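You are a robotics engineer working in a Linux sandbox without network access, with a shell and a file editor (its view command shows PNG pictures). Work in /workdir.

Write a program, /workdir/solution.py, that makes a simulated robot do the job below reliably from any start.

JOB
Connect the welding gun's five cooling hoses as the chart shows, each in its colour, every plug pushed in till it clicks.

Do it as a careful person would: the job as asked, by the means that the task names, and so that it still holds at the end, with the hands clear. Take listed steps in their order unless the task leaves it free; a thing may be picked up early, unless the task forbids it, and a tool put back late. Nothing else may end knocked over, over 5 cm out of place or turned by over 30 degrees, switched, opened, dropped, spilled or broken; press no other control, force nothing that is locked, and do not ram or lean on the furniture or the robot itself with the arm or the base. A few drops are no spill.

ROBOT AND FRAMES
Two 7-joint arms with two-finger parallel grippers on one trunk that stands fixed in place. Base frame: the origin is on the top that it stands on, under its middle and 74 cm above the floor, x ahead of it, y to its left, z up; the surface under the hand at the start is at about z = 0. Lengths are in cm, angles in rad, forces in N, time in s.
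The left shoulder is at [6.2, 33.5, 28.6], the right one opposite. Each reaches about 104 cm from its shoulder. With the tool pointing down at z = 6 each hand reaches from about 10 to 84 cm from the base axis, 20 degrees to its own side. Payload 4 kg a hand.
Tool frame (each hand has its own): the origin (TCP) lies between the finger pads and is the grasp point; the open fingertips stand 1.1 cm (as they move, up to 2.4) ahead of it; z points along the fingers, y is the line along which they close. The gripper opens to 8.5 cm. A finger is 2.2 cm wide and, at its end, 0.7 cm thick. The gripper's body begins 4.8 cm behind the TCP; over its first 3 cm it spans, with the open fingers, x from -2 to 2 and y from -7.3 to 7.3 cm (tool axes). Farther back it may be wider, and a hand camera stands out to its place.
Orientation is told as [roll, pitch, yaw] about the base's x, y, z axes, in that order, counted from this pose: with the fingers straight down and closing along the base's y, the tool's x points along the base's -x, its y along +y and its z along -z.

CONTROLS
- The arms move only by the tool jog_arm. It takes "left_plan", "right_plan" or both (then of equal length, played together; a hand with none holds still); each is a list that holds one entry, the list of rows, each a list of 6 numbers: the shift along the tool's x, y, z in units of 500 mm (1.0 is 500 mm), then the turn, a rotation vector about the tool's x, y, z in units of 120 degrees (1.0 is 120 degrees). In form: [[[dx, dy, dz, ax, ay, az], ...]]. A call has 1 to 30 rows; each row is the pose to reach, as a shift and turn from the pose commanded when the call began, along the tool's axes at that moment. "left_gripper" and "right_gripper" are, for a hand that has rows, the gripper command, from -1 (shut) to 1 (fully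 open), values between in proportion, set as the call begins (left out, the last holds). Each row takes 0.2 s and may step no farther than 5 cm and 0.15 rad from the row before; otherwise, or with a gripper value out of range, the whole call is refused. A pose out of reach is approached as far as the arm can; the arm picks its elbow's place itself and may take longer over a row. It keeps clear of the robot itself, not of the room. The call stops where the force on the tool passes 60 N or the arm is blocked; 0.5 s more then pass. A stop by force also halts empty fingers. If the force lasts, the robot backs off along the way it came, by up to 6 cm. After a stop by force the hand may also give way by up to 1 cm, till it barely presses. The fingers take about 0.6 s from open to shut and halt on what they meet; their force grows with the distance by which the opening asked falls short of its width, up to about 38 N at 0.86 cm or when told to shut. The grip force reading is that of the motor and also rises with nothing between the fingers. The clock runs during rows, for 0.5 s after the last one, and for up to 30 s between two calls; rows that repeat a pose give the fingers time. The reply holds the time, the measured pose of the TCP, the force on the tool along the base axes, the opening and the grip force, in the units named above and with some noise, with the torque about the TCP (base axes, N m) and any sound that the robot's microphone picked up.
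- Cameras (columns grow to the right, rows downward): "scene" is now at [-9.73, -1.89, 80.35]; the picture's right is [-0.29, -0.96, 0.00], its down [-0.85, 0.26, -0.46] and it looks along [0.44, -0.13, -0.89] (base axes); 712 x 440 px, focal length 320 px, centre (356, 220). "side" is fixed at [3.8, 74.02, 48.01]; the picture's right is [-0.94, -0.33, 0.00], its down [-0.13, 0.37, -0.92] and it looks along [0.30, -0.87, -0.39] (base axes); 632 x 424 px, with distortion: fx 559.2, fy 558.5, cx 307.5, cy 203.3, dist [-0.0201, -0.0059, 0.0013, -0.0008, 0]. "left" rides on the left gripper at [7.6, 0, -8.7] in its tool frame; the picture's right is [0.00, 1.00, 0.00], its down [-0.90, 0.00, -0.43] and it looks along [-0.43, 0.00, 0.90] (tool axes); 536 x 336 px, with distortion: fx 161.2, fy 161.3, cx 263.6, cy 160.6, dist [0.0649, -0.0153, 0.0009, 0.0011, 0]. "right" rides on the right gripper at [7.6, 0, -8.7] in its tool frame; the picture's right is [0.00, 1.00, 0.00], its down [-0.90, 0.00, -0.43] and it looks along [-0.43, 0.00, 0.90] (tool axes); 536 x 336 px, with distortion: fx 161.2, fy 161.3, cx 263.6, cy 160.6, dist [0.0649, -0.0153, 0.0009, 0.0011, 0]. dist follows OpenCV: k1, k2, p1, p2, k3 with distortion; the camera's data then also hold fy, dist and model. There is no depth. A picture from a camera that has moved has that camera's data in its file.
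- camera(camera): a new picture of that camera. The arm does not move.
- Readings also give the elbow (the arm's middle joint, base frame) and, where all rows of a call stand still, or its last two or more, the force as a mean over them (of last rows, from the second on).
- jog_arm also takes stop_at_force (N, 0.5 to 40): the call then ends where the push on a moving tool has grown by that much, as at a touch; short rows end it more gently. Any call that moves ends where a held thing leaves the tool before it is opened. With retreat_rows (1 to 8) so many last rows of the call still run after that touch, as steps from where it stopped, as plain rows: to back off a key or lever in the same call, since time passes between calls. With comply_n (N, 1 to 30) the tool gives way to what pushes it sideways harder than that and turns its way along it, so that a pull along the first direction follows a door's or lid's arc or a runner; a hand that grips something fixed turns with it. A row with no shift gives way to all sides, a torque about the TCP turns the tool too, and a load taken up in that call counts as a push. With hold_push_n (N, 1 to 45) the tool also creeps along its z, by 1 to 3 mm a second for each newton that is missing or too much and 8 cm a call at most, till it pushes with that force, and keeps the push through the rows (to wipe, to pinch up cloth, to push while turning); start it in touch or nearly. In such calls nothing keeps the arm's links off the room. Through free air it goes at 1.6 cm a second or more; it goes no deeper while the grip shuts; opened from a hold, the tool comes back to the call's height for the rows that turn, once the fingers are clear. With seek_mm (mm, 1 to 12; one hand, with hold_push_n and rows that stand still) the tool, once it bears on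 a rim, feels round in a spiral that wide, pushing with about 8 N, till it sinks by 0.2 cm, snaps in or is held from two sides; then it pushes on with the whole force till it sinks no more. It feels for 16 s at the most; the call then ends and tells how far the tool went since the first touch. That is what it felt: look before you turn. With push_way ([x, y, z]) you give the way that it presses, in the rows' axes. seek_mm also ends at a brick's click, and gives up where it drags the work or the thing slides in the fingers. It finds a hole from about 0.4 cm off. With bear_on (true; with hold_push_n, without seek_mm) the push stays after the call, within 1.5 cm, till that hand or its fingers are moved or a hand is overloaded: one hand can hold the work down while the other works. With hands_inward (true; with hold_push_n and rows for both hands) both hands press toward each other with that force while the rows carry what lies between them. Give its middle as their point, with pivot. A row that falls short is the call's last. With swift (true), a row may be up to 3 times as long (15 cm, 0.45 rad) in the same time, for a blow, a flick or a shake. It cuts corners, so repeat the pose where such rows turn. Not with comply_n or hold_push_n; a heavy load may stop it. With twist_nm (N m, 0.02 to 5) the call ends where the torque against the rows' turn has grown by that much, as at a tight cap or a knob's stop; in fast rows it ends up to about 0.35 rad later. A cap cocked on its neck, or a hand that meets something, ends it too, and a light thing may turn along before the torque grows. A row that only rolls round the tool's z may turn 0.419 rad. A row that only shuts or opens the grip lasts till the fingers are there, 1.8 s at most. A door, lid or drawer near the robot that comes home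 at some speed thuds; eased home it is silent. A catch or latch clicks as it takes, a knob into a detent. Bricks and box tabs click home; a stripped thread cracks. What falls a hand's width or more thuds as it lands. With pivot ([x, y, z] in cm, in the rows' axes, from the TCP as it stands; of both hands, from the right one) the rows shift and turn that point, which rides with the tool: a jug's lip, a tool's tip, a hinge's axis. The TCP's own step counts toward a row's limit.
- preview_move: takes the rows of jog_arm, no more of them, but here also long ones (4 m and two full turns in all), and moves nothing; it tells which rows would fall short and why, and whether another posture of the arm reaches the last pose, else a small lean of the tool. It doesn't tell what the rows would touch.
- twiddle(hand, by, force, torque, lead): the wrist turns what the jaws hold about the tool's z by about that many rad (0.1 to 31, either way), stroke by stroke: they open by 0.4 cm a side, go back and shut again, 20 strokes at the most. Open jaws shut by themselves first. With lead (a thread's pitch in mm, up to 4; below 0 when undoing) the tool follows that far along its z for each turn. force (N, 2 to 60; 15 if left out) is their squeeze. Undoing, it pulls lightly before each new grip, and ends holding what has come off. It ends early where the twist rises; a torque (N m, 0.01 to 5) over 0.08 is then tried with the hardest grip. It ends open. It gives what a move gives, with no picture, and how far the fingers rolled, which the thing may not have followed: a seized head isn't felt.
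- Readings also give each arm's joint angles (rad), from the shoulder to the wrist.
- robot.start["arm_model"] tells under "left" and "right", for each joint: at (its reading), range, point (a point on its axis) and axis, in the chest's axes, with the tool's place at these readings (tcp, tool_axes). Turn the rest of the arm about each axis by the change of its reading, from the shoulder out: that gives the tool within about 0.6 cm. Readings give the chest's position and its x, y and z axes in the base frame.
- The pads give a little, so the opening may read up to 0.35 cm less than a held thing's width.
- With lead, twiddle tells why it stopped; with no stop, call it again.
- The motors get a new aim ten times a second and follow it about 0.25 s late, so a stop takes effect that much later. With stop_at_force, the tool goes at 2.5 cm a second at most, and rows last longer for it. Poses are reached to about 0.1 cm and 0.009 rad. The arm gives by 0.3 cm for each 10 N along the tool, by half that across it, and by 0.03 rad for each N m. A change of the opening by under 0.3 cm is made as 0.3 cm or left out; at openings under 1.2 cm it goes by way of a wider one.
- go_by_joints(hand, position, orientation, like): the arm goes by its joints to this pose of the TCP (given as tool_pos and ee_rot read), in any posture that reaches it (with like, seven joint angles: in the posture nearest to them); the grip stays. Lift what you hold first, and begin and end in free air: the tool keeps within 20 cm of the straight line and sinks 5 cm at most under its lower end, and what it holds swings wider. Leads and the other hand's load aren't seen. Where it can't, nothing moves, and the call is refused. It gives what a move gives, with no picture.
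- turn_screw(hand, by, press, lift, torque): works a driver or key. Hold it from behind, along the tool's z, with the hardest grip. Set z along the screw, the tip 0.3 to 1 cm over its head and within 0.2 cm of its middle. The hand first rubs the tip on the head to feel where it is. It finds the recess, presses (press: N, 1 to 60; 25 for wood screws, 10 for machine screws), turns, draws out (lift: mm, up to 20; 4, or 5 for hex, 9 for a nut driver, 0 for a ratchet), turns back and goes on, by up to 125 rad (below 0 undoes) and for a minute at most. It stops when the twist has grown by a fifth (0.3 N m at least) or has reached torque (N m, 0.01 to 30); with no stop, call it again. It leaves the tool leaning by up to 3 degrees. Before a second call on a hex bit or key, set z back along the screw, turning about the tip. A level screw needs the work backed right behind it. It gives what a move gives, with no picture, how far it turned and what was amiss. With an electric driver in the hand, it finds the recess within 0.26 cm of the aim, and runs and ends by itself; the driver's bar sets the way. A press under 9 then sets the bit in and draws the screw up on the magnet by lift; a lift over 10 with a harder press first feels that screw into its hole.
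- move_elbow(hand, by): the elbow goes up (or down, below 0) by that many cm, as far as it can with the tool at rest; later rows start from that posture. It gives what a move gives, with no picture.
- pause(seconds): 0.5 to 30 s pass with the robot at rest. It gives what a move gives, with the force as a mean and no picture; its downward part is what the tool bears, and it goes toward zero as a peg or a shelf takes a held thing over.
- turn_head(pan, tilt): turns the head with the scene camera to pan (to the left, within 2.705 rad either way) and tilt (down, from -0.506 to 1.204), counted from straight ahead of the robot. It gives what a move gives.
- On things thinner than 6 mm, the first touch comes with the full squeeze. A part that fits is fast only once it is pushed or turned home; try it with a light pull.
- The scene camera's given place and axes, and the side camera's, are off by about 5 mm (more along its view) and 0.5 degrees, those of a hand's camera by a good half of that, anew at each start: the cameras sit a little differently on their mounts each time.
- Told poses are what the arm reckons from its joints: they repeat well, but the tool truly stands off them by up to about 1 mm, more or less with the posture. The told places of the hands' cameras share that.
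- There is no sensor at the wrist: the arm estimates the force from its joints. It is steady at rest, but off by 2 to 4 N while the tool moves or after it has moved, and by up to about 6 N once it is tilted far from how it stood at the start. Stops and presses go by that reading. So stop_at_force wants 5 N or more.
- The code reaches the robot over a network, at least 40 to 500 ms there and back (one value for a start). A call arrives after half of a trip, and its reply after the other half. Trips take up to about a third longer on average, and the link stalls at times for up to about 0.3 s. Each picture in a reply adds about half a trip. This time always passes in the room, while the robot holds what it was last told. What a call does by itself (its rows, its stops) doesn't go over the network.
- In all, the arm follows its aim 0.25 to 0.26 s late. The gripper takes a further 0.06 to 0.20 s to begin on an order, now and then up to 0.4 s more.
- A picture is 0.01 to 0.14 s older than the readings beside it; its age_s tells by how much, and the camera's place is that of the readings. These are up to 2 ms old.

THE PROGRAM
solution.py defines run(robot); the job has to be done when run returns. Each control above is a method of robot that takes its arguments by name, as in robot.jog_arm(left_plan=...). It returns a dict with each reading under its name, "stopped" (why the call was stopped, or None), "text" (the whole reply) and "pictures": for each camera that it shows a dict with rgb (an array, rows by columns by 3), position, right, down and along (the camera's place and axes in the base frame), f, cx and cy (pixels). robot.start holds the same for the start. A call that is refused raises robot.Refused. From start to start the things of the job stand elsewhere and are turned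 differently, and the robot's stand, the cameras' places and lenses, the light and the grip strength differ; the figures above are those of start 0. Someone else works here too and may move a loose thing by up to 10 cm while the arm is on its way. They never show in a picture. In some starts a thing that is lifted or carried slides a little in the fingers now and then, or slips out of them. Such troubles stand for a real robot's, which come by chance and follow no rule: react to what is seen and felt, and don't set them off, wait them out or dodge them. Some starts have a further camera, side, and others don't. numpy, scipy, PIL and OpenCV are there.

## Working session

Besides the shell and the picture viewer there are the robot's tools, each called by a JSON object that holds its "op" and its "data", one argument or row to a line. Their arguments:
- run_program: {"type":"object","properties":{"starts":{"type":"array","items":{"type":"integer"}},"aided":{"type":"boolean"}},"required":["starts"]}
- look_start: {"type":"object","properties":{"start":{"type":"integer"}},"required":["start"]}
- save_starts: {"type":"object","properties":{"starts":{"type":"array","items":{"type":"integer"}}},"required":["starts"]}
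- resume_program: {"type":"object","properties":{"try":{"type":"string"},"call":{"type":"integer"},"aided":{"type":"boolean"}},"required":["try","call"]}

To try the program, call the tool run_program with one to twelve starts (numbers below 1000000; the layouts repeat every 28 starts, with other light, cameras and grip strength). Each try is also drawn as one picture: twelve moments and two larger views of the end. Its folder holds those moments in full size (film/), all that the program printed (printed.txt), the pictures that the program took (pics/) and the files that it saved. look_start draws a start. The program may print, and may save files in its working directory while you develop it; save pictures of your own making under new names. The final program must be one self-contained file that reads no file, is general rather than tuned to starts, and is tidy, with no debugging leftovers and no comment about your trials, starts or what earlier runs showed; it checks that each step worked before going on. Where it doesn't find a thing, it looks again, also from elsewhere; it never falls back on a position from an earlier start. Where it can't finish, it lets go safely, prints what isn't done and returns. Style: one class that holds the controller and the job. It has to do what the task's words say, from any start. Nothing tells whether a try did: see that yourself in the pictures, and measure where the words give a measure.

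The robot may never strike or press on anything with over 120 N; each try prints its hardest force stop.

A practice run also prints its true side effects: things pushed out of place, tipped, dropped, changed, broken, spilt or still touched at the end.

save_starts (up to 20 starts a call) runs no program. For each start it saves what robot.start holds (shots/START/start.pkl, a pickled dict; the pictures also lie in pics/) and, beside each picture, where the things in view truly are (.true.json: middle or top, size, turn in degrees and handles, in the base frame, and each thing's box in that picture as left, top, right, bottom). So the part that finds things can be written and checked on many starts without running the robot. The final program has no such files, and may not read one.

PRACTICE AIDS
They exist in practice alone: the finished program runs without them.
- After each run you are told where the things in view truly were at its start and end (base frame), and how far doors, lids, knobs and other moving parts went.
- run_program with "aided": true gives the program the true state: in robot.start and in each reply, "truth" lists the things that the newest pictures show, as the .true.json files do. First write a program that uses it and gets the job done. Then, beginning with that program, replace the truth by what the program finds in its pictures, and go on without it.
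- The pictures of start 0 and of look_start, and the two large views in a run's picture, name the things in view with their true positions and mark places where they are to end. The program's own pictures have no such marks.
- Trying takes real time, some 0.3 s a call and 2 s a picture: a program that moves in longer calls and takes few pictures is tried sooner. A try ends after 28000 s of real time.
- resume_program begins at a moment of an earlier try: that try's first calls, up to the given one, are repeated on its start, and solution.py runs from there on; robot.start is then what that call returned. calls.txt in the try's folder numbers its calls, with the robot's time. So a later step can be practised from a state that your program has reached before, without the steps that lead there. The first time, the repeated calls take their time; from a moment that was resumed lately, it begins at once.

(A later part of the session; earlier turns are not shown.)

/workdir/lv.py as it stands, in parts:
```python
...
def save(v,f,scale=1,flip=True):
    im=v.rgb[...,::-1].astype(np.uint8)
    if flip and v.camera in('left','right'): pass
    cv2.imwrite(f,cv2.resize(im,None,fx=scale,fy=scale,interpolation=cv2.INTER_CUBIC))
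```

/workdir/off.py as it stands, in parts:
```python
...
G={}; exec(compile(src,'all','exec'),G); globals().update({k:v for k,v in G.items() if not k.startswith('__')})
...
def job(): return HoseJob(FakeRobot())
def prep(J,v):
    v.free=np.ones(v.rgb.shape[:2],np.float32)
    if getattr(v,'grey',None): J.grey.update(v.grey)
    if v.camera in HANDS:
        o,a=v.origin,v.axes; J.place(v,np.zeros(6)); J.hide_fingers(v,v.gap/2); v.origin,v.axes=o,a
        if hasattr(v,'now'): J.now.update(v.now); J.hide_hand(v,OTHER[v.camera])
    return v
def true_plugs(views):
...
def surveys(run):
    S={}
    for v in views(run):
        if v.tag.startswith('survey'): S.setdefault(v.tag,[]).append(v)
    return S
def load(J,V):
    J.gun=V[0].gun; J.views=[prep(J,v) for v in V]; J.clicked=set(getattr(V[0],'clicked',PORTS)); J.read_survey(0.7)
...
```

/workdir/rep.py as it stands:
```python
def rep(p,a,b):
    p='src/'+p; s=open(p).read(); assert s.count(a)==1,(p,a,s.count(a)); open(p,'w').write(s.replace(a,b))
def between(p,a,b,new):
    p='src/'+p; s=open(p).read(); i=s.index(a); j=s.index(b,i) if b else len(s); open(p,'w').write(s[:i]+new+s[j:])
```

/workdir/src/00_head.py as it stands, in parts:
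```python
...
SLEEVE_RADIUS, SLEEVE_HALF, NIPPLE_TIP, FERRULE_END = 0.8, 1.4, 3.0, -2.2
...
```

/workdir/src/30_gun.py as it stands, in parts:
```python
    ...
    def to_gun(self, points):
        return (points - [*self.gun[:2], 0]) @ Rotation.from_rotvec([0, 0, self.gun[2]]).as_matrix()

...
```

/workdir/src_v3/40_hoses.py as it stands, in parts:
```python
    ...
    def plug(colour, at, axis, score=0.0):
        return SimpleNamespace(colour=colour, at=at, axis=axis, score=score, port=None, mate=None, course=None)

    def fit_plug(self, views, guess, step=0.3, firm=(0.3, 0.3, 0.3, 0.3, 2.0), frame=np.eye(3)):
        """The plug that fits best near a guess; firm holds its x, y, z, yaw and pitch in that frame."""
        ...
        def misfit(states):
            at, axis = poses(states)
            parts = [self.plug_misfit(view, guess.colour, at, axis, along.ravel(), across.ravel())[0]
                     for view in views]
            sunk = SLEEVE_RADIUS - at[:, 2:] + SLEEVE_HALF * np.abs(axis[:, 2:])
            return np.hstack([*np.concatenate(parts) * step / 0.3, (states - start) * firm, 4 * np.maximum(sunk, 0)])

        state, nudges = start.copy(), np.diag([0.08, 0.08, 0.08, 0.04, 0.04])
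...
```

```bash
cd /workdir; cat > e2.py <<'E'
from rep import *
rep('40_hoses.py','''            sunk = SLEEVE_RADIUS - at[:, 2:] + SLEEVE_HALF * np.abs(axis[:, 2:])
            return np.hstack([*np.concatenate(parts) * step / 0.3, (states - start) * firm, 4 * np.maximum(sunk, 0)])
''','''            aloft = at[:, 2:] - SLEEVE_RADIUS - 0.7 * np.abs(axis[:, 2:])
            resting = GRAV * np.where(aloft < 0, aloft, np.tanh(aloft))
            return np.hstack([*np.concatenate(parts) * step / 0.3, (states - start) * firm, resting])
''')
E
python3 e2.py; cat > t_grav.py <<'E'
from off import *
import off
rng=np.random.default_rng(0); D=[]
for run in sys.argv[1:]:
    for k,(tag,V) in enumerate(surveys(run).items()):
        if k%2: continue
        J=job(); J.gun=V[0].gun; J.views=[prep(J,v) for v in V]
        for t in true_plugs(J.views):
            if J.to_gun(t.at)[0]>-3 and t.at[2]>3: continue
            g=J.plug(t.colour,t.at+rng.normal(0,0.2,3)+[0,0,0.3],t.axis); row=[t.at[2]]
            for w in (0.01,3,5,8):
                off.G['GRAV']=w; f=J.fit_plug(J.views,g); row+=[np.linalg.norm((f.at-t.at)[:2]),f.at[2]-t.at[2],f.score,np.arcsin(f.axis[2])-np.arcsin(t.axis[2])]
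            D.append(row)
        for v in V:
            for k in ('hues','free','rgb'): vars(v).pop(k,None)
D=np.array(D); np.save('v/grav.npy',D)
for name,m in (('lying',D[:,0]<1.1),('raised',D[:,0]>=1.1)):
    for i,w in enumerate((0,3,5,8)):
        e=D[m,1+4*i:5+4*i]; print(name,m.sum(),w,'xy',np.percentile(e[:,0],[50,90,98]),'z',np.percentile(e[:,1],[2,50,90,98]),'score',np.percentile(e[:,2],[2,10]),'pitch',np.percentile(e[:,3],[2,50,98]))
print(D[D[:,0]>=1.1][:,[0,2,6,10,14]])
E
time python3 t_grav.py 012_start6 012_start9 012_start12 012_start7; ls cache
```

```text
lying 242 0 xy [0.1 0.2 0.4] z [-0.07  0.13  0.35  0.89] score [0.6 0.8] pitch [-0.73 -0.04  0.02]
lying 242 3 xy [0.1  0.2  0.45] z [-0.06  0.12  0.31  0.77] score [0.54 0.8 ] pitch [-0.71 -0.04  0.02]
lying 242 5 xy [0.1  0.19 0.42] z [-0.04  0.1   0.24  0.72] score [0.5 0.8] pitch [-0.7  -0.04  0.02]
lying 242 8 xy [0.1  0.19 0.41] z [-0.03  0.08  0.19  0.6 ] score [0.51 0.8 ] pitch [-0.69 -0.05  0.02]
raised 4 0 xy [0.14 0.15 0.15] z [-0.01  0.    0.08  0.1 ] score [0.83 0.84] pitch [-0.07 -0.01  0.08]
raised 4 3 xy [0.11 0.12 0.12] z [-0.1  -0.05  0.03  0.05] score [0.83 0.84] pitch [-0.07 -0.    0.11]
raised 4 5 xy [0.08 0.11 0.12] z [-0.29 -0.16 -0.08 -0.05] score [0.83 0.84] pitch [-0.07 -0.06  0.18]
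raised 4 8 xy [0.15 0.22 0.22] z [-0.38 -0.33 -0.25 -0.23] score [0.82 0.83] pitch [-0.11  0.04  0.24]
[[ 1.45 -0.01 -0.11 -0.3  -0.35]
 [ 1.5   0.01 -0.04 -0.15 -0.31]
 [ 1.5  -0.   -0.06 -0.17 -0.38]
 [ 1.42  0.1   0.05 -0.04 -0.22]]
012_start10.pkl
012_start12.pkl
012_start2.pkl
012_start6.pkl
012_start9.pkl
real	1m16.699s
user	1m11.145s
sys	0m1.101s
```

```bash
cd /workdir; python3 -c "
import numpy as np
np.set_printoptions(precision=2,suppress=True,linewidth=200)
D=np.load('v/grav.npy'); print(D[(abs(D[:,12])>0.25)|(D[:,10]>0.45)][:,[0,1,2,3,4,9,10,11,12]])"; sed -i 's/GRAV \*/5 */' src/40_hoses.py
```

```text
[[ 0.8   0.28  0.66  0.78 -0.33  0.11  0.29  0.78 -0.3 ]
 [ 0.8   0.12  0.62  0.8  -0.73  0.18  0.46  0.8  -0.69]
 [ 0.8   0.26  0.82  0.71 -0.73  0.18  0.5   0.7  -0.73]
 [ 0.93  0.11  0.7   0.6  -0.62  0.08  0.54  0.6  -0.63]
 [ 0.95  0.17  1.23  0.48 -0.8   0.12  0.58  0.41 -0.85]
 [ 0.93  0.39  0.89  0.49 -0.86  0.51  0.46  0.47 -0.91]
 [ 0.8   0.27  1.28  0.68 -0.85  0.19  0.77  0.66 -0.8 ]
 [ 0.8   0.35  1.47  0.67 -0.93  0.23  0.88  0.65 -0.92]
 [ 0.89  0.21  0.45  0.24  1.23  0.19  0.43  0.25  1.27]
 [-0.13  0.3   0.16  0.76 -0.19  0.74  0.7   0.68 -0.14]
 [-0.13  0.23 -0.06  0.57 -0.26  1.53  1.23  0.44 -0.44]
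 [-0.12  0.46  0.05  0.64 -0.42  1.67  1.2   0.51 -0.44]
 [-0.12  0.82  1.09  0.21 -0.36  1.18  1.32  0.12 -0.4 ]
 [ 0.8   0.13 -0.14  0.77 -0.49  0.08  0.23  0.77 -0.47]
 [ 0.8   0.25  0.53  0.82 -0.47  0.24  0.32  0.81 -0.43]
 [ 0.8   0.27  0.5   0.85 -0.52  0.35  0.37  0.85 -0.53]
 [ 0.8   0.23  0.49  0.79 -0.35  0.22  0.28  0.79 -0.37]
 [ 0.8   0.49  0.73  0.77 -0.69  0.33  0.51  0.77 -0.68]
 [ 0.8   0.6   0.89  0.77 -0.67  0.36  0.53  0.75 -0.68]
 [ 0.8   0.24  0.44  0.8  -0.36  0.28  0.24  0.8  -0.29]
 [ 0.8   0.49  0.57  0.71 -0.58  0.4   0.43  0.7  -0.59]]
```

```bash
cd /workdir; ls; ls cache; wc -l src/*.py; cat src/00_head.py src/10_motion.py
```

```text
ba0.py
base.py
cache
cache.log
cache.py
coarse.py
crop.py
dev1.py
dev2.py
e1.py
e2.py
fails.sh
geo.py
gs.py
gv.py
inhand.py
lg.sh
lv.py
mont.py
off.py
pics
pm.py
rep.py
runs
shots
show.py
solution.py
src
src_v1
src_v2
src_v3
start0
t_cloud.py
t_col.py
t_cov.py
t_cov2.py
t_det.py
t_draw.py
t_grav.py
t_gun.py
t_miss.py
t_plan.py
t_prof.py
t_rng.py
t_sc.py
t_seat.py
t_seed.py
t_tr.py
t_wb.py
top.py
tri.py
v
012_start10.pkl
012_start12.pkl
012_start2.pkl
012_start5.pkl
012_start6.pkl
012_start9.pkl
  111 src/00_head.py
  191 src/10_motion.py
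  107 src/20_camera.py
  124 src/30_gun.py
  260 src/40_hoses.py
  250 src/50_plan.py
  228 src/60_act.py
 1271 total
"""Connects the five cooling hoses of the welding gun as its chart shows.

Each round looks the bench over with both hand cameras and then does one thing:
it plugs in one end of a hose, or lays an awkward end where it can be taken well.

Lengths are in cm, angles in rad and forces in N.  A "stance" of a hand is
[x, y, z, yaw, lean, roll]: the place of the fingertips, the heading of what
they hold, how far they point forward along it and how far they roll round it.
"""
import itertools
from types import SimpleNamespace

import cv2
import numpy as np
from scipy.optimize import least_squares
from scipy.spatial.distance import cdist
from scipy.spatial.transform import Rotation
from scipy.special import expit

# The chart: colour, left port, right port, in an order in which the hoses tangle little.
CHART = (("yellow", "F", "G"), ("blue", "D", "J"), ("red", "B", "K"), ("blue", "C", "E"), ("red", "A", "H"))
INNER_PORTS = "EH"
PORT_COLOUR = {name: colour for colour, *names in CHART for name in names}
HOSE_LENGTH = {"yellow": 30.0, "blue": 43.0, "red": 54.0}
HOSE_RADIUS = 0.38
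BEND_COST = 2.0

# Hues as log ratios of red and of blue to green.  The brass nipples look yellow.
HUES = {"red": (0.8, -0.08), "blue": (-0.38, 0.43), "yellow": (0.19, -0.68)}
COLOURS = tuple(HUES)

# The gun in its own frame: x into it, y to the left, from the table under the mouth of port A.
PORTS = {"A": (0.0, 4.5), "B": (-4.3, 4.5), "C": (-8.6, 4.5), "D": (-12.9, 4.5),
         "E": (-19.0, 6.0), "F": (-24.0, 6.0), "G": (-30.0, 9.2), "H": (-34.3, 9.2),
         "J": (-39.3, 3.6), "K": (-43.6, 3.6)}
LABEL_FROM_PORT = (0.55, 0.0, 2.18)
BRASS, GREEN, COPPER = (0.22, -0.65), (-0.07, -0.22), (0.5, -0.5)
GUN_BLOCKS = (((0.6, -15.3, 1.0), (5.0, 2.1, 8.2), BRASS),
              ((0.6, -27.0, 1.0), (11.6, -15.9, 11.9), GREEN),
              ((0.6, -36.5, 7.7), (5.3, -27.4, 12.7), COPPER),
              ((0.6, -45.9, 1.0), (5.3, -27.4, 7.1), COPPER))
GUN_FITTINGS = (((0.2, -50.5, 0.0), (13.0, 4.0, 1.0)), ((1.8, -52.0, 2.5), (4.2, -36.0, 12.6)))
GUN_SOCKETS = tuple(((0.1, side - 0.6, height - 0.6), (0.6, side + 0.6, height + 0.6)) for side, height in PORTS.values())

# Boxes to keep out of: chart, caddy and wall in the gun's frame; post, arm bases and upper arms in the base frame.
WALL = -81.0
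BENCH = (((12, -44, 0), (30, 0, 45)), ((-50, 16.5, 0), (15, 70, 6.5)), ((-60, -99, 0), (30, WALL, 99)))
STAND = (((-8, -5.5, 0), (9, 5.5, 14)), ((-8, -4, 0), (5, 4, 80)),
         ((0, 27.5, 0), (12, 39.5, 25)), ((0, -39.5, 0), (12, -27.5, 25)),
         ((0, 25, 25), (15, 42, 70)), ((0, -42, 25), (15, -25, 70)))
WRIST_LINE = 18.0

# Where each camera looks at the labels from: side, height, yaw and lean, in the gun's frame.
OUTLOOKS = {"left": ((8, 27, 0.9, 0.25), (2, 25, 1.6, 0.0), (-22, 25, -1.6, 0.0)),
            "right": ((-52, 27, -0.9, 0.25), (-45, 25, -1.6, 0.0), (-20, 25, 1.6, 0.0))}
SURVEY_PICTURES = 5

# A plug's parts along its axis, from the middle of its sleeve: from, to, radius.
SLEEVE_RADIUS, SLEEVE_HALF, NIPPLE_TIP, FERRULE_END = 0.8, 1.4, 3.0, -2.2
PLUG_PARTS = {"nipple": (SLEEVE_HALF, NIPPLE_TIP, 0.39), "sleeve": (-SLEEVE_HALF, SLEEVE_HALF, SLEEVE_RADIUS),
              "ferrule": (FERRULE_END, -SLEEVE_HALF, 0.48), "hose": (-9.0, FERRULE_END, 0.35)}

# Corrections to try when a plug will not enter: sideways, up, lean.
PROBES = ((0, 0, 0), (0, 0.17, 0), (0, -0.17, 0), (-0.17, 0, 0), (0.17, 0, 0), (0, 0, 0.05), (0, 0, -0.05),
          (0.14, 0.2, 0), (-0.14, -0.2, 0), (-0.14, 0.2, 0), (0.14, -0.2, 0), (0, 0.36, 0), (0, -0.36, 0))

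HANDS = ("left", "right")
OTHER = {"left": "right", "right": "left"}
SIDE = {"left": 1, "right": -1}
UPPER_ARM, FOREARM, WRIST, FINGERTIP = 42.0, 31.4, 31.0, 2.4
CAMERA = np.array([7.6, 0.0, -8.7])
FINGERS_DOWN = np.diag([-1.0, 1.0, -1.0])
CAMERA_AHEAD = np.diag([1.0, -1.0, -1.0])
READY_GAP = 2.4
USUAL_POSTURE = (0.2, 0.2, 0.0, 1.7, 0.0, 1.3, 0.0)
# Ways to pinch a hose and a sleeve: the opening on the way down, how near the tips go to the table, and a cost.
HOSE_PINCHES = ((READY_GAP, 0.1, 0.0), (1.5, 0.1, 1.5), (READY_GAP, 0.8, 2.5))
SLEEVE_PINCHES = ((READY_GAP, 0.05, 0.0), (2.05, 0.05, 1.0), (2.2, 0.8, 1.0))
LEANS = (0.15, 0.3, 0.45, 0.6)
HOVER, CARRY_HEIGHT, TRAVEL_HEIGHT = 8.0, 12.0, 17.0
ROUNDS = 60


class Trouble(Exception):
    """A step did not work out."""


class HoseJob:
    """The controller and the job."""

    def __init__(self, robot):
        self.robot = robot
        self.now = dict(robot.start)
        chest = np.array(robot.start["chest position"])
        self.shoulder = {hand: chest + robot.start["arm_model"][hand]["point"][1] for hand in HANDS}
        self.mount = {hand: np.zeros(6) for hand in HANDS}
        self.grey = {}
        self.chance = np.random.default_rng(1)
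        self.gun = None
        self.outlooks = {}
        self.views = []
        self.plugs = []
        self.seated = {}
        self.clicked = set()
        self.untraced = np.zeros((0, 4))
        self.bad_spots = np.zeros((0, 2))
        self.used_spots = np.zeros((0, 2))
        self.bad_ports = []
        self.tries = []
        self.held = None

    # ------------------------------------------------------------------ motion

    @staticmethod
    def wrap(angle):
        return (angle + np.pi) % (2 * np.pi) - np.pi

    @staticmethod
    def unit(vectors):
        return vectors / np.linalg.norm(vectors, axis=-1, keepdims=True)

    @staticmethod
    def direction(yaw, pitch):
        flat = np.cos(pitch)
        return np.stack(np.broadcast_arrays(np.cos(yaw) * flat, np.sin(yaw) * flat, np.sin(pitch)), -1)

    @staticmethod
    def heading(vectors):
        return np.arctan2(vectors[..., 1], vectors[..., 0])

    @staticmethod
    def pose_of(stance):
        """The TCP and the tool axes of a stance, or of an array of stances."""
        stance = np.asarray(stance, float)
        turns = stance[..., [3, 5, 4]] * [1, 1, -1]
        axes = Rotation.from_euler("ZXY", turns).as_matrix() @ CAMERA_AHEAD
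        return stance[..., :3] - FINGERTIP * axes[..., 2], axes

    def backed(self, stance, distance):
        """Stances drawn back along the fingers."""
        along = self.pose_of(stance)[1][..., 2]
        return stance - np.concatenate([along * np.expand_dims(distance, -1), 0 * along], -1)

    def pose(self, hand):
        axes = Rotation.from_euler("xyz", self.now[hand + "_ee_rot"]).as_matrix() @ FINGERS_DOWN
        return np.array(self.now[hand + "_tool_pos"]), axes

    def stance(self, hand):
        """The present stance, its yaw counted the way in which the wrist is wound."""
        tcp, axes = self.pose(hand)
        yaw, roll, lean = Rotation.from_matrix(axes @ CAMERA_AHEAD).as_euler("ZXY") * [1, 1, -1]
        joints = self.now[hand + "_joint angles"]
        forearm = tcp - WRIST * axes[:, 2] - self.now[hand + "_elbow"]
        wound = joints[6] + joints[4] * np.cos(joints[5])
        guess = self.heading(forearm) - SIDE[hand] * wound
        return np.r_[tcp + FINGERTIP * axes[:, 2], guess + self.wrap(yaw - guess), lean, roll]

    def gap(self, hand):
        return self.now[hand + "_finger_gap"]

    def force(self, hand):
        return np.array(self.now[hand + "_wrist_force"])

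    def jog(self, hand, rows, gap=None, **options):
        """One call of jog_arm; the rows hold shifts (cm) and turns (rad) in the tool's axes."""
        options[hand + "_plan"] = [(np.asarray(rows) / ([50.0] * 3 + [np.radians(120)] * 3)).tolist()]
        if gap is not None:
            options[hand + "_gripper"] = float(np.clip(gap / 4.25 - 1, -1, 1))
        self.now = self.robot.jog_arm(**options)
        return self.now

    def rows_to(self, hand, stances):
        tcp, axes = self.pose(hand)
        places, turned = self.pose_of(stances)
        return np.hstack([(places - tcp) @ axes, Rotation.from_matrix(axes.T @ turned).as_rotvec()])

    def spread(self, way, step, turn=0.13):
        """Stances along a way, close enough together for one row each."""
        stances = []
        for start, end in zip(way, way[1:]):
            change = np.asarray(end) - start
            angle = np.linalg.norm(change[3:]) + 0.3 * np.abs(change[4:]).sum()
            shift = np.linalg.norm(change[:3]) + FINGERTIP * np.abs(change[4:]).sum()
            count = int(np.ceil(max(shift / step, angle / turn, 1)))
            stances.extend(start + change * k / count for k in range(1, count + 1))
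        return np.array(stances)

    def glide(self, hand, way, step=4.0, **options):
        """Takes a hand through these stances.  Tells whether it arrived without a stop."""
        path = self.spread([self.stance(hand), *way], step)
        for part in np.array_split(path, -(-len(path) // 24)):
            if self.jog(hand, self.rows_to(hand, part), **options)["stopped"]:
                return False
            left = self.rows_to(hand, part[-1:])[0]
            if np.linalg.norm(left[:3]) > 1.5 or np.linalg.norm(left[3:]) > 0.09:
                return False
        return True

    def move(self, hand, way, step=4.0):
        if not self.glide(hand, way, step):
            raise Trouble(f"the {hand} hand did not get through")

    def set_gap(self, hand, gap):
        self.jog(hand, np.zeros((2, 6)), gap)

    def arm_to(self, hand, stances):
        """From the shoulder to the wrist."""
        tcp, axes = self.pose_of(stances)
        return tcp - WRIST * axes[..., 2] - self.shoulder[hand]

    def reach_margin(self, hand, stances):
        """How far (cm) the wrist stays inside what it reaches without the upper arm tipping backward."""
        arm = self.arm_to(hand, stances)
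        distance = np.linalg.norm(arm, axis=-1)
        upright = np.hypot(np.linalg.norm(arm[..., :2], axis=-1), arm[..., 2] - UPPER_ARM) - FOREARM
        wound = np.abs(np.asarray(stances)[..., 3] - self.heading(arm))
        return np.min([distance - 25.5, 72.0 - distance, upright, 15 * (2.7 - wound)], axis=0)

    def wrist_bend(self, hand, stances):
        """How far the hand is bent in from the line of the forearm; the wrist flips where this passes zero."""
        arm = self.arm_to(hand, stances)
        distance, outward = np.linalg.norm(arm, axis=-1), self.unit(arm * [1, 1, 0])
        cos = (distance ** 2 + FOREARM ** 2 - UPPER_ARM ** 2) / (2 * distance * FOREARM)
        along = self.pose_of(stances)[1][..., 2]
        forearm = np.arcsin(arm[..., 2] / distance) - np.arccos(np.clip(cos, -1, 1))
        return forearm + np.pi / 2 - np.arctan2((along * outward).sum(-1), -along[..., 2])

    def eased(self, hand, way):
        """A way in short steps, the hand tilted and turned about its fingertips where it would not reach."""
        stances = self.spread([self.stance(hand), *way], 3.9, 0.128)
        for _ in range(5):
            arm = self.arm_to(hand, stances)
            flat, height, bearing = np.linalg.norm(arm[:, :2], axis=1), arm[:, 2], self.heading(arm)
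            near, far = (np.sqrt(np.maximum(limit ** 2 - height ** 2, 0)) for limit in (27.5, 70.0))
            upright = 3 + np.sqrt(np.maximum(FOREARM ** 2 - np.maximum(UPPER_ARM - height, 0) ** 2, 0))
            wanted = np.clip(flat, np.maximum(near, upright), far)
            tilt = np.clip((wanted - flat) / (WRIST + FINGERTIP), -0.15, 0.15)
            x, y, _ = (arm + self.shoulder[hand]).T
            line = WRIST_LINE + np.interp(-SIDE[hand] * y, (15, 25), (0, 3))
            ahead = np.clip((line - x) / (WRIST + FINGERTIP), 0, 0.15)
            yaw = stances[:, 3] = np.clip(stances[:, 3], bearing - 2.7, bearing + 2.7)
            stances[:, 4] -= tilt * np.cos(bearing - yaw) + ahead * np.cos(yaw)
            stances[:, 5] -= tilt * np.sin(bearing - yaw) - ahead * np.sin(yaw)
        return list(stances)

    def travel(self, hand, goal, gap=READY_GAP):
        """Takes an empty hand to a goal, high over the hoses.  Tells whether it arrived."""
        way = [np.r_[end[:2], max(end[2], TRAVEL_HEIGHT), end[3:]] for end in (self.stance(hand), goal)]
        return self.glide(hand, self.eased(hand, way + [goal]), gap=gap)

    def unwind(self, hand):
        """Brings an arm that has got into a bad posture back into its usual one."""
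        home = np.array([self.shoulder[hand][0] + 32, self.shoulder[hand][1], 24, 0, 0, 0])
        self.travel(hand, home)
        tcp, axes = self.pose_of(home)
        turns = Rotation.from_matrix(axes @ FINGERS_DOWN).as_euler("xyz")
        try:
            self.now = self.robot.go_by_joints(hand=hand, position=tcp.tolist(), orientation=turns.tolist(),
                                               like=list(USUAL_POSTURE))
        except self.robot.Refused as refusal:
            print(refusal)

    def reach(self, hand, goal, gap=READY_GAP):
        """Travels to a goal, a second time if the arm falls short or ends up twisted."""
        if self.travel(hand, goal, gap):
            joints = self.now[hand + "_joint angles"]
            if abs(joints[2]) < 1.6 and abs(joints[4]) < 2.2 and joints[5] > -0.5:
                return True
        self.unwind(hand)
        return self.travel(hand, goal, gap)

    def park(self, hand, aside):
        """Takes a hand at least that far out on its own side, with the elbow up."""
        here = self.stance(hand)
        if SIDE[hand] * here[1] < aside - 2 or here[2] < TRAVEL_HEIGHT - 1:
            ahead = np.interp(aside, (50, 75), (35, 22))
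            self.reach(hand, np.array([ahead, SIDE[hand] * aside, 22, SIDE[hand] * 0.5, 0, 0]))
        joints = self.now[hand + "_joint angles"]
        if abs(joints[1] * np.sin(joints[2])) > 0.25:
            self.now = self.robot.move_elbow(hand=hand, by=20)

    def make_room(self, hand, stances):
        """Takes the other hand out of the way of this one, as it stands and at these stances."""
        centres, radii = self.hand_balls([self.stance(hand), *stances])
        farthest = min(-WALL - 3 - self.gun[1], 75) if hand == "left" else 75
        self.park(OTHER[hand], np.clip((radii - SIDE[hand] * centres[..., 1]).max() + 18, 32, farthest))

    def looking_from(self, camera, turns):
        """The stances, turned by this yaw, lean and roll, that bring the hand's camera to these places."""
        stances = np.concatenate([np.zeros_like(turns), turns], -1).astype(float)
        tcp, axes = self.pose_of(stances)
        stances[..., :3] = camera - tcp - axes @ CAMERA
        return stances

    def sight(self, stances, points):
        """The rays from the hand's camera at each stance to the points, and which ones it sees."""
        tcp, axes = self.pose_of(stances)
        rays = points - (tcp + axes @ CAMERA)[:, None]
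        forward, across, down = np.moveaxis(rays @ axes, -1, 0)
        depth = np.maximum(0.9 * down - 0.43 * forward, 0.01)
        row, column = (-0.9 * forward - 0.43 * down) / depth, np.abs(across) / depth
        return rays, (depth > 5) & (column < 1.3) & (row > -0.8) & (row < np.maximum(0.06, 0.55 * column - 0.15))
```

```bash
cd /workdir; cat src/50_plan.py
```

```text
    # ---------------------------------------------------------------- planning

    def hand_balls(self, stances):
        """The hand at these stances as balls: their centres and their radii."""
        half = READY_GAP / 2
        side = [(x, half + 0.45, z, 0.45) for x in (-0.7, 0.7) for z in (2.0, 1.2, 0.2, -0.9)]
        side += [(0, half + 1.5, -2.6, 1.5), (0, 1.5, -6.5, 2.0), (6.0, 3.5, -16.0, 2.0)]
        side += [(x, y, z, 1.1) for x in (-0.8, 0.8) for y, z in ((half / 2 + 4.0, -4.6), (half / 4 + 5.5, -7.0))]
        middle = [(0, 0, -12.5, 4.1), (0, 0, -18, 4.7), (0, 0, -25, 4.7), (0, 0, -WRIST, 5.0),
                  (8, 0, -10, 2.3), (-4.7, 0, -10.2, 2.0)]
        balls = np.array(side + [(x, -y, z, r) for x, y, z, r in side] + middle)
        tcp, axes = self.pose_of(np.atleast_2d(stances))
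        return tcp[:, None] + np.einsum("sij,bj->sbi", axes, balls[:, :3]), balls[:, 3]

    @staticmethod
    def box_distance(points, *boxes):
        """The distance of points from the nearest of some boxes, below zero inside."""
        distance = np.inf
        for low, high, *_ in boxes:
            outside = np.maximum(np.subtract(low, points), points - high)
            inside = np.minimum(outside.max(-1), 0)
            distance = np.minimum(distance, np.linalg.norm(np.maximum(outside, 0), axis=-1) + inside)
        return distance

    def gun_distance(self, points):
        return self.box_distance(self.to_gun(points), *GUN_BLOCKS, *GUN_FITTINGS)

    def room_distance(self, points):
        bench = self.box_distance(self.to_gun(points), *GUN_BLOCKS, *GUN_FITTINGS, *BENCH)
        return np.minimum(bench, self.box_distance(points, *STAND))

    def clearance(self, stances, balls=np.zeros((0, 4))):
        """How far the hand at each stance stays from the room and from some balls."""
        centres, radii = self.hand_balls(stances)
        apart = cdist(centres.reshape(-1, 3), balls[:, :3]) - balls[:, 3]
        apart = apart.min(1, initial=np.inf).reshape(centres.shape[:2])
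        return (np.minimum(self.room_distance(centres), apart) - radii).min(1)

    def pinches(self, hand, at, axis, lean, roll, deepest=0.6, floor=0.1):
        """The stances that pinch round things at these places, as deep as the floor lets them."""
        pitch, facing = np.arcsin(axis[..., 2]), self.heading(at - self.shoulder[hand])
        yaw = self.heading(axis) + np.arcsin(np.clip(np.tan(pitch) * np.tan(roll), -1, 1))
        turns = np.broadcast_arrays(facing + self.wrap(yaw - facing), lean + pitch, roll)
        stances = np.stack([*np.broadcast_arrays(*np.moveaxis(at, -1, 0), turns[0])[:3], *turns], -1).reshape(-1, 6)
        lean, roll = stances[:, 4], stances[:, 5]
        corner = 1.1 * np.abs(np.sin(lean)) + (READY_GAP / 2 + 0.4) * np.abs(np.sin(roll))
        depth = (np.maximum(stances[:, 2], HOSE_RADIUS) - floor - corner) / (np.cos(lean) * np.cos(roll))
        return self.backed(stances, -np.minimum(depth, deepest))

    def stance_cost(self, hand, stances):
        """How awkward it is to come down to each stance; infinite without the reach or the room for it."""
        raised = self.backed(stances, HOVER)
        reach = np.minimum(self.reach_margin(hand, stances), self.reach_margin(hand, raised))
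        room = np.minimum(self.clearance(stances), self.clearance(raised))
        cost = 0.4 * np.maximum(5 - reach, 0) + 2 * np.maximum(1.2 - room, 0) + 8 * np.abs(stances[:, 5])
        cost += 0.06 * np.maximum(-SIDE[hand] * stances[:, 1], 0)
        cost += 12 * (cdist(stances[:, :2], self.bad_spots) < 1.3).sum(1)
        return np.where((reach > 0.5) & (room > 0.3), cost, np.inf)

    def foreign(self, *plugs):
        """All hoses and plugs as balls, except for these plugs and their halves of a hose."""
        return np.vstack([self.untraced] + [self.outline(other) for other in self.plugs
                                            if all(other is not plug for plug in plugs)])

    def clutter_cost(self, stances, balls, gap=READY_GAP):
        """How badly the open fingers would meet these balls on their way down to each stance."""
        tcp, axes = self.pose_of(stances)
        balls = balls[cdist(balls[:, :3], stances[:, :3]).min(1) < 13]
        local = (balls[:, :3] - tcp[:, None]) @ axes
        tips, knuckles = ((self.box_distance(local, ((-x, -y, -30), (x, y, z))) - balls[:, 3]).min(1, initial=np.inf)
                          for x, y, z in ((1.1, gap / 2 + 0.72, FINGERTIP), (1.9, gap / 2 + 3.8, -2)))
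        return 4 * np.maximum(0.4 - tips, 0) + 40 * np.clip(-0.05 - tips, 0, 0.6) + np.clip(0.5 - knuckles, 0, 2)

    def grip_of(self, stance, plug):
        """How a plug sits in a hand at this stance: its middle in the tool frame and the hand's lean on it."""
        tcp, axes = self.pose_of(stance)
        middle, axis = (plug.at - tcp) @ axes, plug.axis @ axes
        return SimpleNamespace(middle=middle * [1, 0, 1], lean=np.arctan2(axis[2], axis[0]))

    def port_stance(self, name, grip, roll, short):
        """The stance that holds a plug on the axis of a port, that much short of its seat."""
        stance = np.array([0, 0, 0, self.gun[2], grip.lean, roll])
        tcp, axes = self.pose_of(stance)
        stance[:3] = self.at_port(name, short) - tcp - axes @ grip.middle
        return stance

    def port_roll(self, hand, name, grip):
        """The best roll of the hand at a port and its cost, which is infinite if none will do."""
        rolls = np.linspace(-0.5, 0.5, 11)
        stances = np.array([self.port_stance(name, grip, roll, short) for short in (0, 4) for roll in rolls])
        stubs = [(*self.at_port(other, short), SLEEVE_RADIUS)
                 for other in self.seated if other != name for short in range(-1, 4)]
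        room = self.clearance(stances, np.reshape(stubs, (-1, 4))).reshape(2, -1).min(0)
        reach = self.reach_margin(hand, stances).reshape(2, -1).min(0)
        cost = 4 * np.abs(rolls) + 0.4 * np.maximum(5 - reach, 0) + 3 * np.maximum(0.7 - room, 0)
        cost += 0.06 * max(-SIDE[hand] * stances[0, 1], 0) + 3 * self.bad_ports.count((hand, name))
        cost[(room < 0.1) | (reach < 0.5)] = np.inf
        return rolls[cost.argmin()], cost.min()

    def plan_connection(self, plug, name, hands=HANDS):
        """The cheapest way to take a plug by its sleeve and bring it to a port."""
        plans, balls = [], self.foreign(plug)
        rolls = np.linspace(-0.24, 0.24, 7) if plug.at[2] < 2 else np.linspace(-0.5, 0.5, 11)
        for hand, lean, behind in itertools.product(hands, LEANS, (0.3, 0.05, 0.7)):
            stances = self.pinches(hand, plug.at - behind * plug.axis, plug.axis, lean, rolls)
            cost = self.stance_cost(hand, stances) + self.clutter_cost(stances, balls)
            cost += 4 * abs(lean - 0.25) + 4 * abs(behind - 0.3) + 40 * (plug.at[2] < 2) * rolls ** 2
            cost += 15 * np.maximum(stances[:, 2] - plug.at[2] + 0.1, 0)
            stance, total = stances[cost.argmin()], cost.min()
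            if total < np.inf:
                total += self.port_roll(hand, name, self.grip_of(stance, plug))[1]
            plans.append(SimpleNamespace(hand=hand, stance=stance, plug=plug, port=name, cost=total, spot=None,
                                         gap=READY_GAP, width=2 * SLEEVE_RADIUS))
        return min(plans, key=lambda plan: plan.cost)

    @staticmethod
    def free_end(plug):
        """Points of a hose that may be laid elsewhere, from nipple and sleeve back to its middle or its port."""
        held = plug.mate.course[-2::-1] if plug.mate and plug.mate.port else np.zeros((0, 3))
        return np.vstack([plug.at + (NIPPLE_TIP - 0.3) * plug.axis, plug.at, plug.course, held])

    def layings(self, plug):
        """Shapes into which the free end of a hose can be bent: its points and the turn at each."""
        points = self.free_end(plug)[::-1]
        steps = np.diff(points, axis=0)
        lengths = np.linalg.norm(steps[:, :2], axis=1)
        share = np.minimum(np.cumsum(lengths) / (lengths.sum() - 5), 1)
        bend, wave = np.reshape(np.meshgrid(np.linspace(-2.4, 2.4, 33), np.linspace(-1, 1, 9)), (2, -1, 1))
        turns = bend * share * (2 - share) + wave * np.sin(np.pi * share)
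        laid = points[0] + np.cumsum(lengths[:, None] * self.direction(self.heading(steps) + turns, 0), axis=1)
        laid[..., 2] = SLEEVE_RADIUS
        return laid[:, ::-1], turns[:, ::-1]

    def plan_spot(self, hand, stance, plug, name):
        """Where a hand that took an end of a hose at this stance should lay it down, and at what cost."""
        points = self.free_end(plug)[:-1]
        held = cdist(points, [stance[:3]]).argmin()
        laid, turns = self.layings(plug)
        at, axis = laid[:, 1], self.direction(self.heading(plug.axis) + turns[:, 0], 0)
        lean = stance[4] - (held < 3) * np.arcsin(plug.axis[2]) * np.cos(stance[3] - self.heading(plug.axis))
        spots = np.zeros((len(at), 6)) + [0, 0, 0, stance[3], lean, 0]
        offset = Rotation.from_rotvec(np.outer(turns[:, held], [0, 0, 1])).apply(stance[:3] - points[held])
        spots[:, :3], spots[:, 3] = laid[:, held] + offset, stance[3] + turns[:, held]
        spots[:, 2] = max(stance[2] - plug.at[2] + SLEEVE_RADIUS + 0.1, 0.3 + 1.1 * abs(np.sin(lean)))
        takes = []
        for taker, slant in itertools.product(HANDS, LEANS):
            grip = SimpleNamespace(middle=np.array([0.3, 0, 2.0]), lean=slant)
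            takes.append(self.stance_cost(taker, self.pinches(taker, at, axis, slant, 0))
                         + self.port_roll(taker, name, grip)[1] + 4 * abs(slant - 0.25))
        cost = self.stance_cost(hand, spots) + np.minimum(np.min(takes, axis=0), 20)
        balls = self.foreign(plug)
        for places, room, weight in ((at, 4.5, 1), (at, 2.8, 4), (laid[:, 0], 1.5, 2), (spots, 2.0, 1)):
            apart = (cdist(places[:, :2], balls[:, :2]) - balls[:, 3]).min(1, initial=np.inf)
            cost += weight * np.maximum(room - apart, 0)
        moved = np.linalg.norm(at - plug.at, axis=1)
        bends = self.wrap(np.diff(self.heading(laid[:, :-2] - laid[:, 2:]), axis=1))
        cost += 0.12 * moved + 3 * np.maximum(4 - moved, 0) + 8 * (bends ** 2).sum(1)
        cost += 0.05 * np.linalg.norm(at - self.at_port(name, 17), axis=1)
        cost += 3 * np.maximum(1.5 - self.room_distance(laid), 0).max(1) + np.maximum(7 - at[:, 0], 0)
        cost += 4 * (cdist(spots[:, :2], self.used_spots) < 3).sum(1)
        return spots[cost.argmin()], cost.min()

    def strain(self, plug, at, axis):
        """By how much a plug at such a pose would be too far from the port that holds its other end."""
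        span = at + (FERRULE_END - 3) * axis - self.at_port(plug.mate.port, 3 - FERRULE_END)
        return np.linalg.norm(span, axis=-1) - (HOSE_LENGTH[plug.colour] - 9)

    def plan_shift(self, plug, name):
        """The cheapest way to pinch an awkward plug, or the hose behind it, and lay it in a better place."""
        points = self.free_end(plug)
        hose = points[3:3 if plug.port else -3]
        body = plug.at + np.outer([NIPPLE_TIP - 0.3, 0, -SLEEVE_HALF], plug.axis)
        at = np.vstack([np.maximum(body, [-np.inf, -np.inf, SLEEVE_RADIUS]), hose])
        axis = np.vstack([[plug.axis] * 3, (points[2:-2] - points[4:])[:len(hose)]])
        leans, facing = np.linspace(-0.6, 0.6, 7)[:, None, None], np.array([1, -1])[:, None, None]
        number = np.arange(2 * len(leans) * len(at)) % len(at)
        nipple, sleeve = number == 0, (number == 1) | (number == 2)
        plans, balls = [], self.foreign(plug, plug.mate)
        for hand, (gap, floor, extra) in itertools.product(HANDS, PINCHES):
            stances = self.pinches(hand, at, facing * self.unit(axis * [1, 1, 0]), leans, 0, 1.2, floor)
            cost = self.stance_cost(hand, stances) + self.clutter_cost(stances, balls, gap) + extra
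            cost += 0.45 * number + 1.5 * ~sleeve + np.where(nipple, 10, 3) * np.abs(stances[:, 4])
            cost[nipple & (np.abs(stances[:, 4]) > 0.45)] = np.inf
            cost[np.where(sleeve, gap < READY_GAP, at[number, 2] < floor + 0.2)] = np.inf
            best = cost.argmin()
            plans.append(SimpleNamespace(hand=hand, stance=stances[best], plug=plug, port=name, gap=gap, cost=cost[best],
                                         width=2 * (SLEEVE_RADIUS if sleeve[best] else HOSE_RADIUS)))
        for plan in plans:
            plan.spot, cost = self.plan_spot(plan.hand, plan.stance, plug, name)
            plan.cost += 0.4 * cost
        return min(plans, key=lambda plan: plan.cost)

    def wishes(self):
        """For one unfinished hose after another: its ends with the ports that they belong in."""
        for colour, *names in sorted(CHART, key=lambda row: not self.seated.keys() & row[1:]):
            there = [self.seated[name] for name in names if name in self.seated]
            twin = [row[2] for row in CHART if row[0] == colour and not self.seated.keys() & row[1:]]
            loose = [plug for plug in self.plugs if plug.colour == colour and not plug.port]
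            for plug in there:
                if plug.port not in self.clicked:
                    yield [(plug, plug.port)]
            if len(there) == 2 and twin and all(plug.mate and not plug.mate.port for plug in there):
                yield [(there[1], twin[0])]
            elif len(there) == 1 and there[0].mate:
                yield [(there[0].mate, names[there[0].port == names[0]])]
            elif not there:
                hoses = [(plug, plug.mate) for plug in loose
                         if plug.mate and not plug.mate.port and plug.at[1] > plug.mate.at[1]]
                for hose in sorted(hoses, key=lambda hose: -hose[0].course[:, 0].mean() - hose[1].course[:, 0].mean()):
                    yield list(zip(hose, names))
                for plug in loose:
                    if not plug.mate:
                        yield [(plug, names[int(plug.axis[1] < 0)])]

    def shove_cost(self, plug, name):
        """How much worse it is to plug this end in first: it shoves the other end over the bench."""
        if not plug.mate or plug.mate.port:
            return 0
        slack = HOSE_LENGTH[plug.colour] - np.linalg.norm(plug.mate.at - self.at_port(name, 0))
        return 0.25 * max(slack, 0) - 2 * (name in INNER_PORTS)

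    def next_plan(self):
        """What to do for the first hose that needs it; a hose that has given much trouble waits."""
        for wishes in sorted(self.wishes(), key=lambda wishes: sum(self.tries.count(name) for _, name in wishes) // 5):
            plans = [self.plan_connection(plug, name) for plug, name in wishes]
            best = min(plans, key=lambda plan: plan.cost + self.shove_cost(plan.plug, plan.port))
            if best.cost > 10:
                shift = min((self.plan_shift(plug, name) for plug, name in wishes), key=lambda plan: plan.cost)
                best = shift if shift.cost + 4 < best.cost else best
            if best.cost < np.inf:
                return best
        return None

    def watching(self, hand, at, slope, busy):
        """The best stance for the other hand to look down at a held plug from the side, or None."""
        other = OTHER[hand]
        side = SIDE[other]
        ahead, away, rise, yaw, lean, roll = np.reshape(np.meshgrid(
            (-5, 0, 5), (14, 17, 20, 24), (9, 12, 15, 18), (0, 0.7), (-0.3, 0, 0.3, 0.6), (0.1, 0.35, 0.6)), (6, -1))
        offset = np.column_stack([ahead, side * away, rise])
        stances = self.looking_from(at + offset, np.column_stack([self.gun[2] - side * yaw, lean, -side * roll]))
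        centres, radii = self.hand_balls(busy)
        room = self.clearance(stances, np.column_stack([np.vstack(centres), np.tile(radii, len(busy))]))
        reach = self.reach_margin(other, stances)
        cost = 0.25 * np.linalg.norm(offset, axis=1) + 0.15 * np.abs(ahead) + 2 * np.abs(lean - 0.2) + 2 * yaw
        cost += 8 * np.abs(np.arctan2(rise, away) - side * self.stance(hand)[5] - slope)
        cost += 0.4 * np.maximum(4 - reach, 0) + np.maximum(4 - room, 0) + np.maximum(11.5 - stances[:, 2], 0)
        seen = self.sight(stances, at + np.array([[-3, 0, 0], [3, 0, 0]]))[1].all(1)
        cost[~seen | (room < 2) | (reach < 0.5)] = np.inf
        return stances[cost.argmin()] if cost.min() < np.inf else None
```

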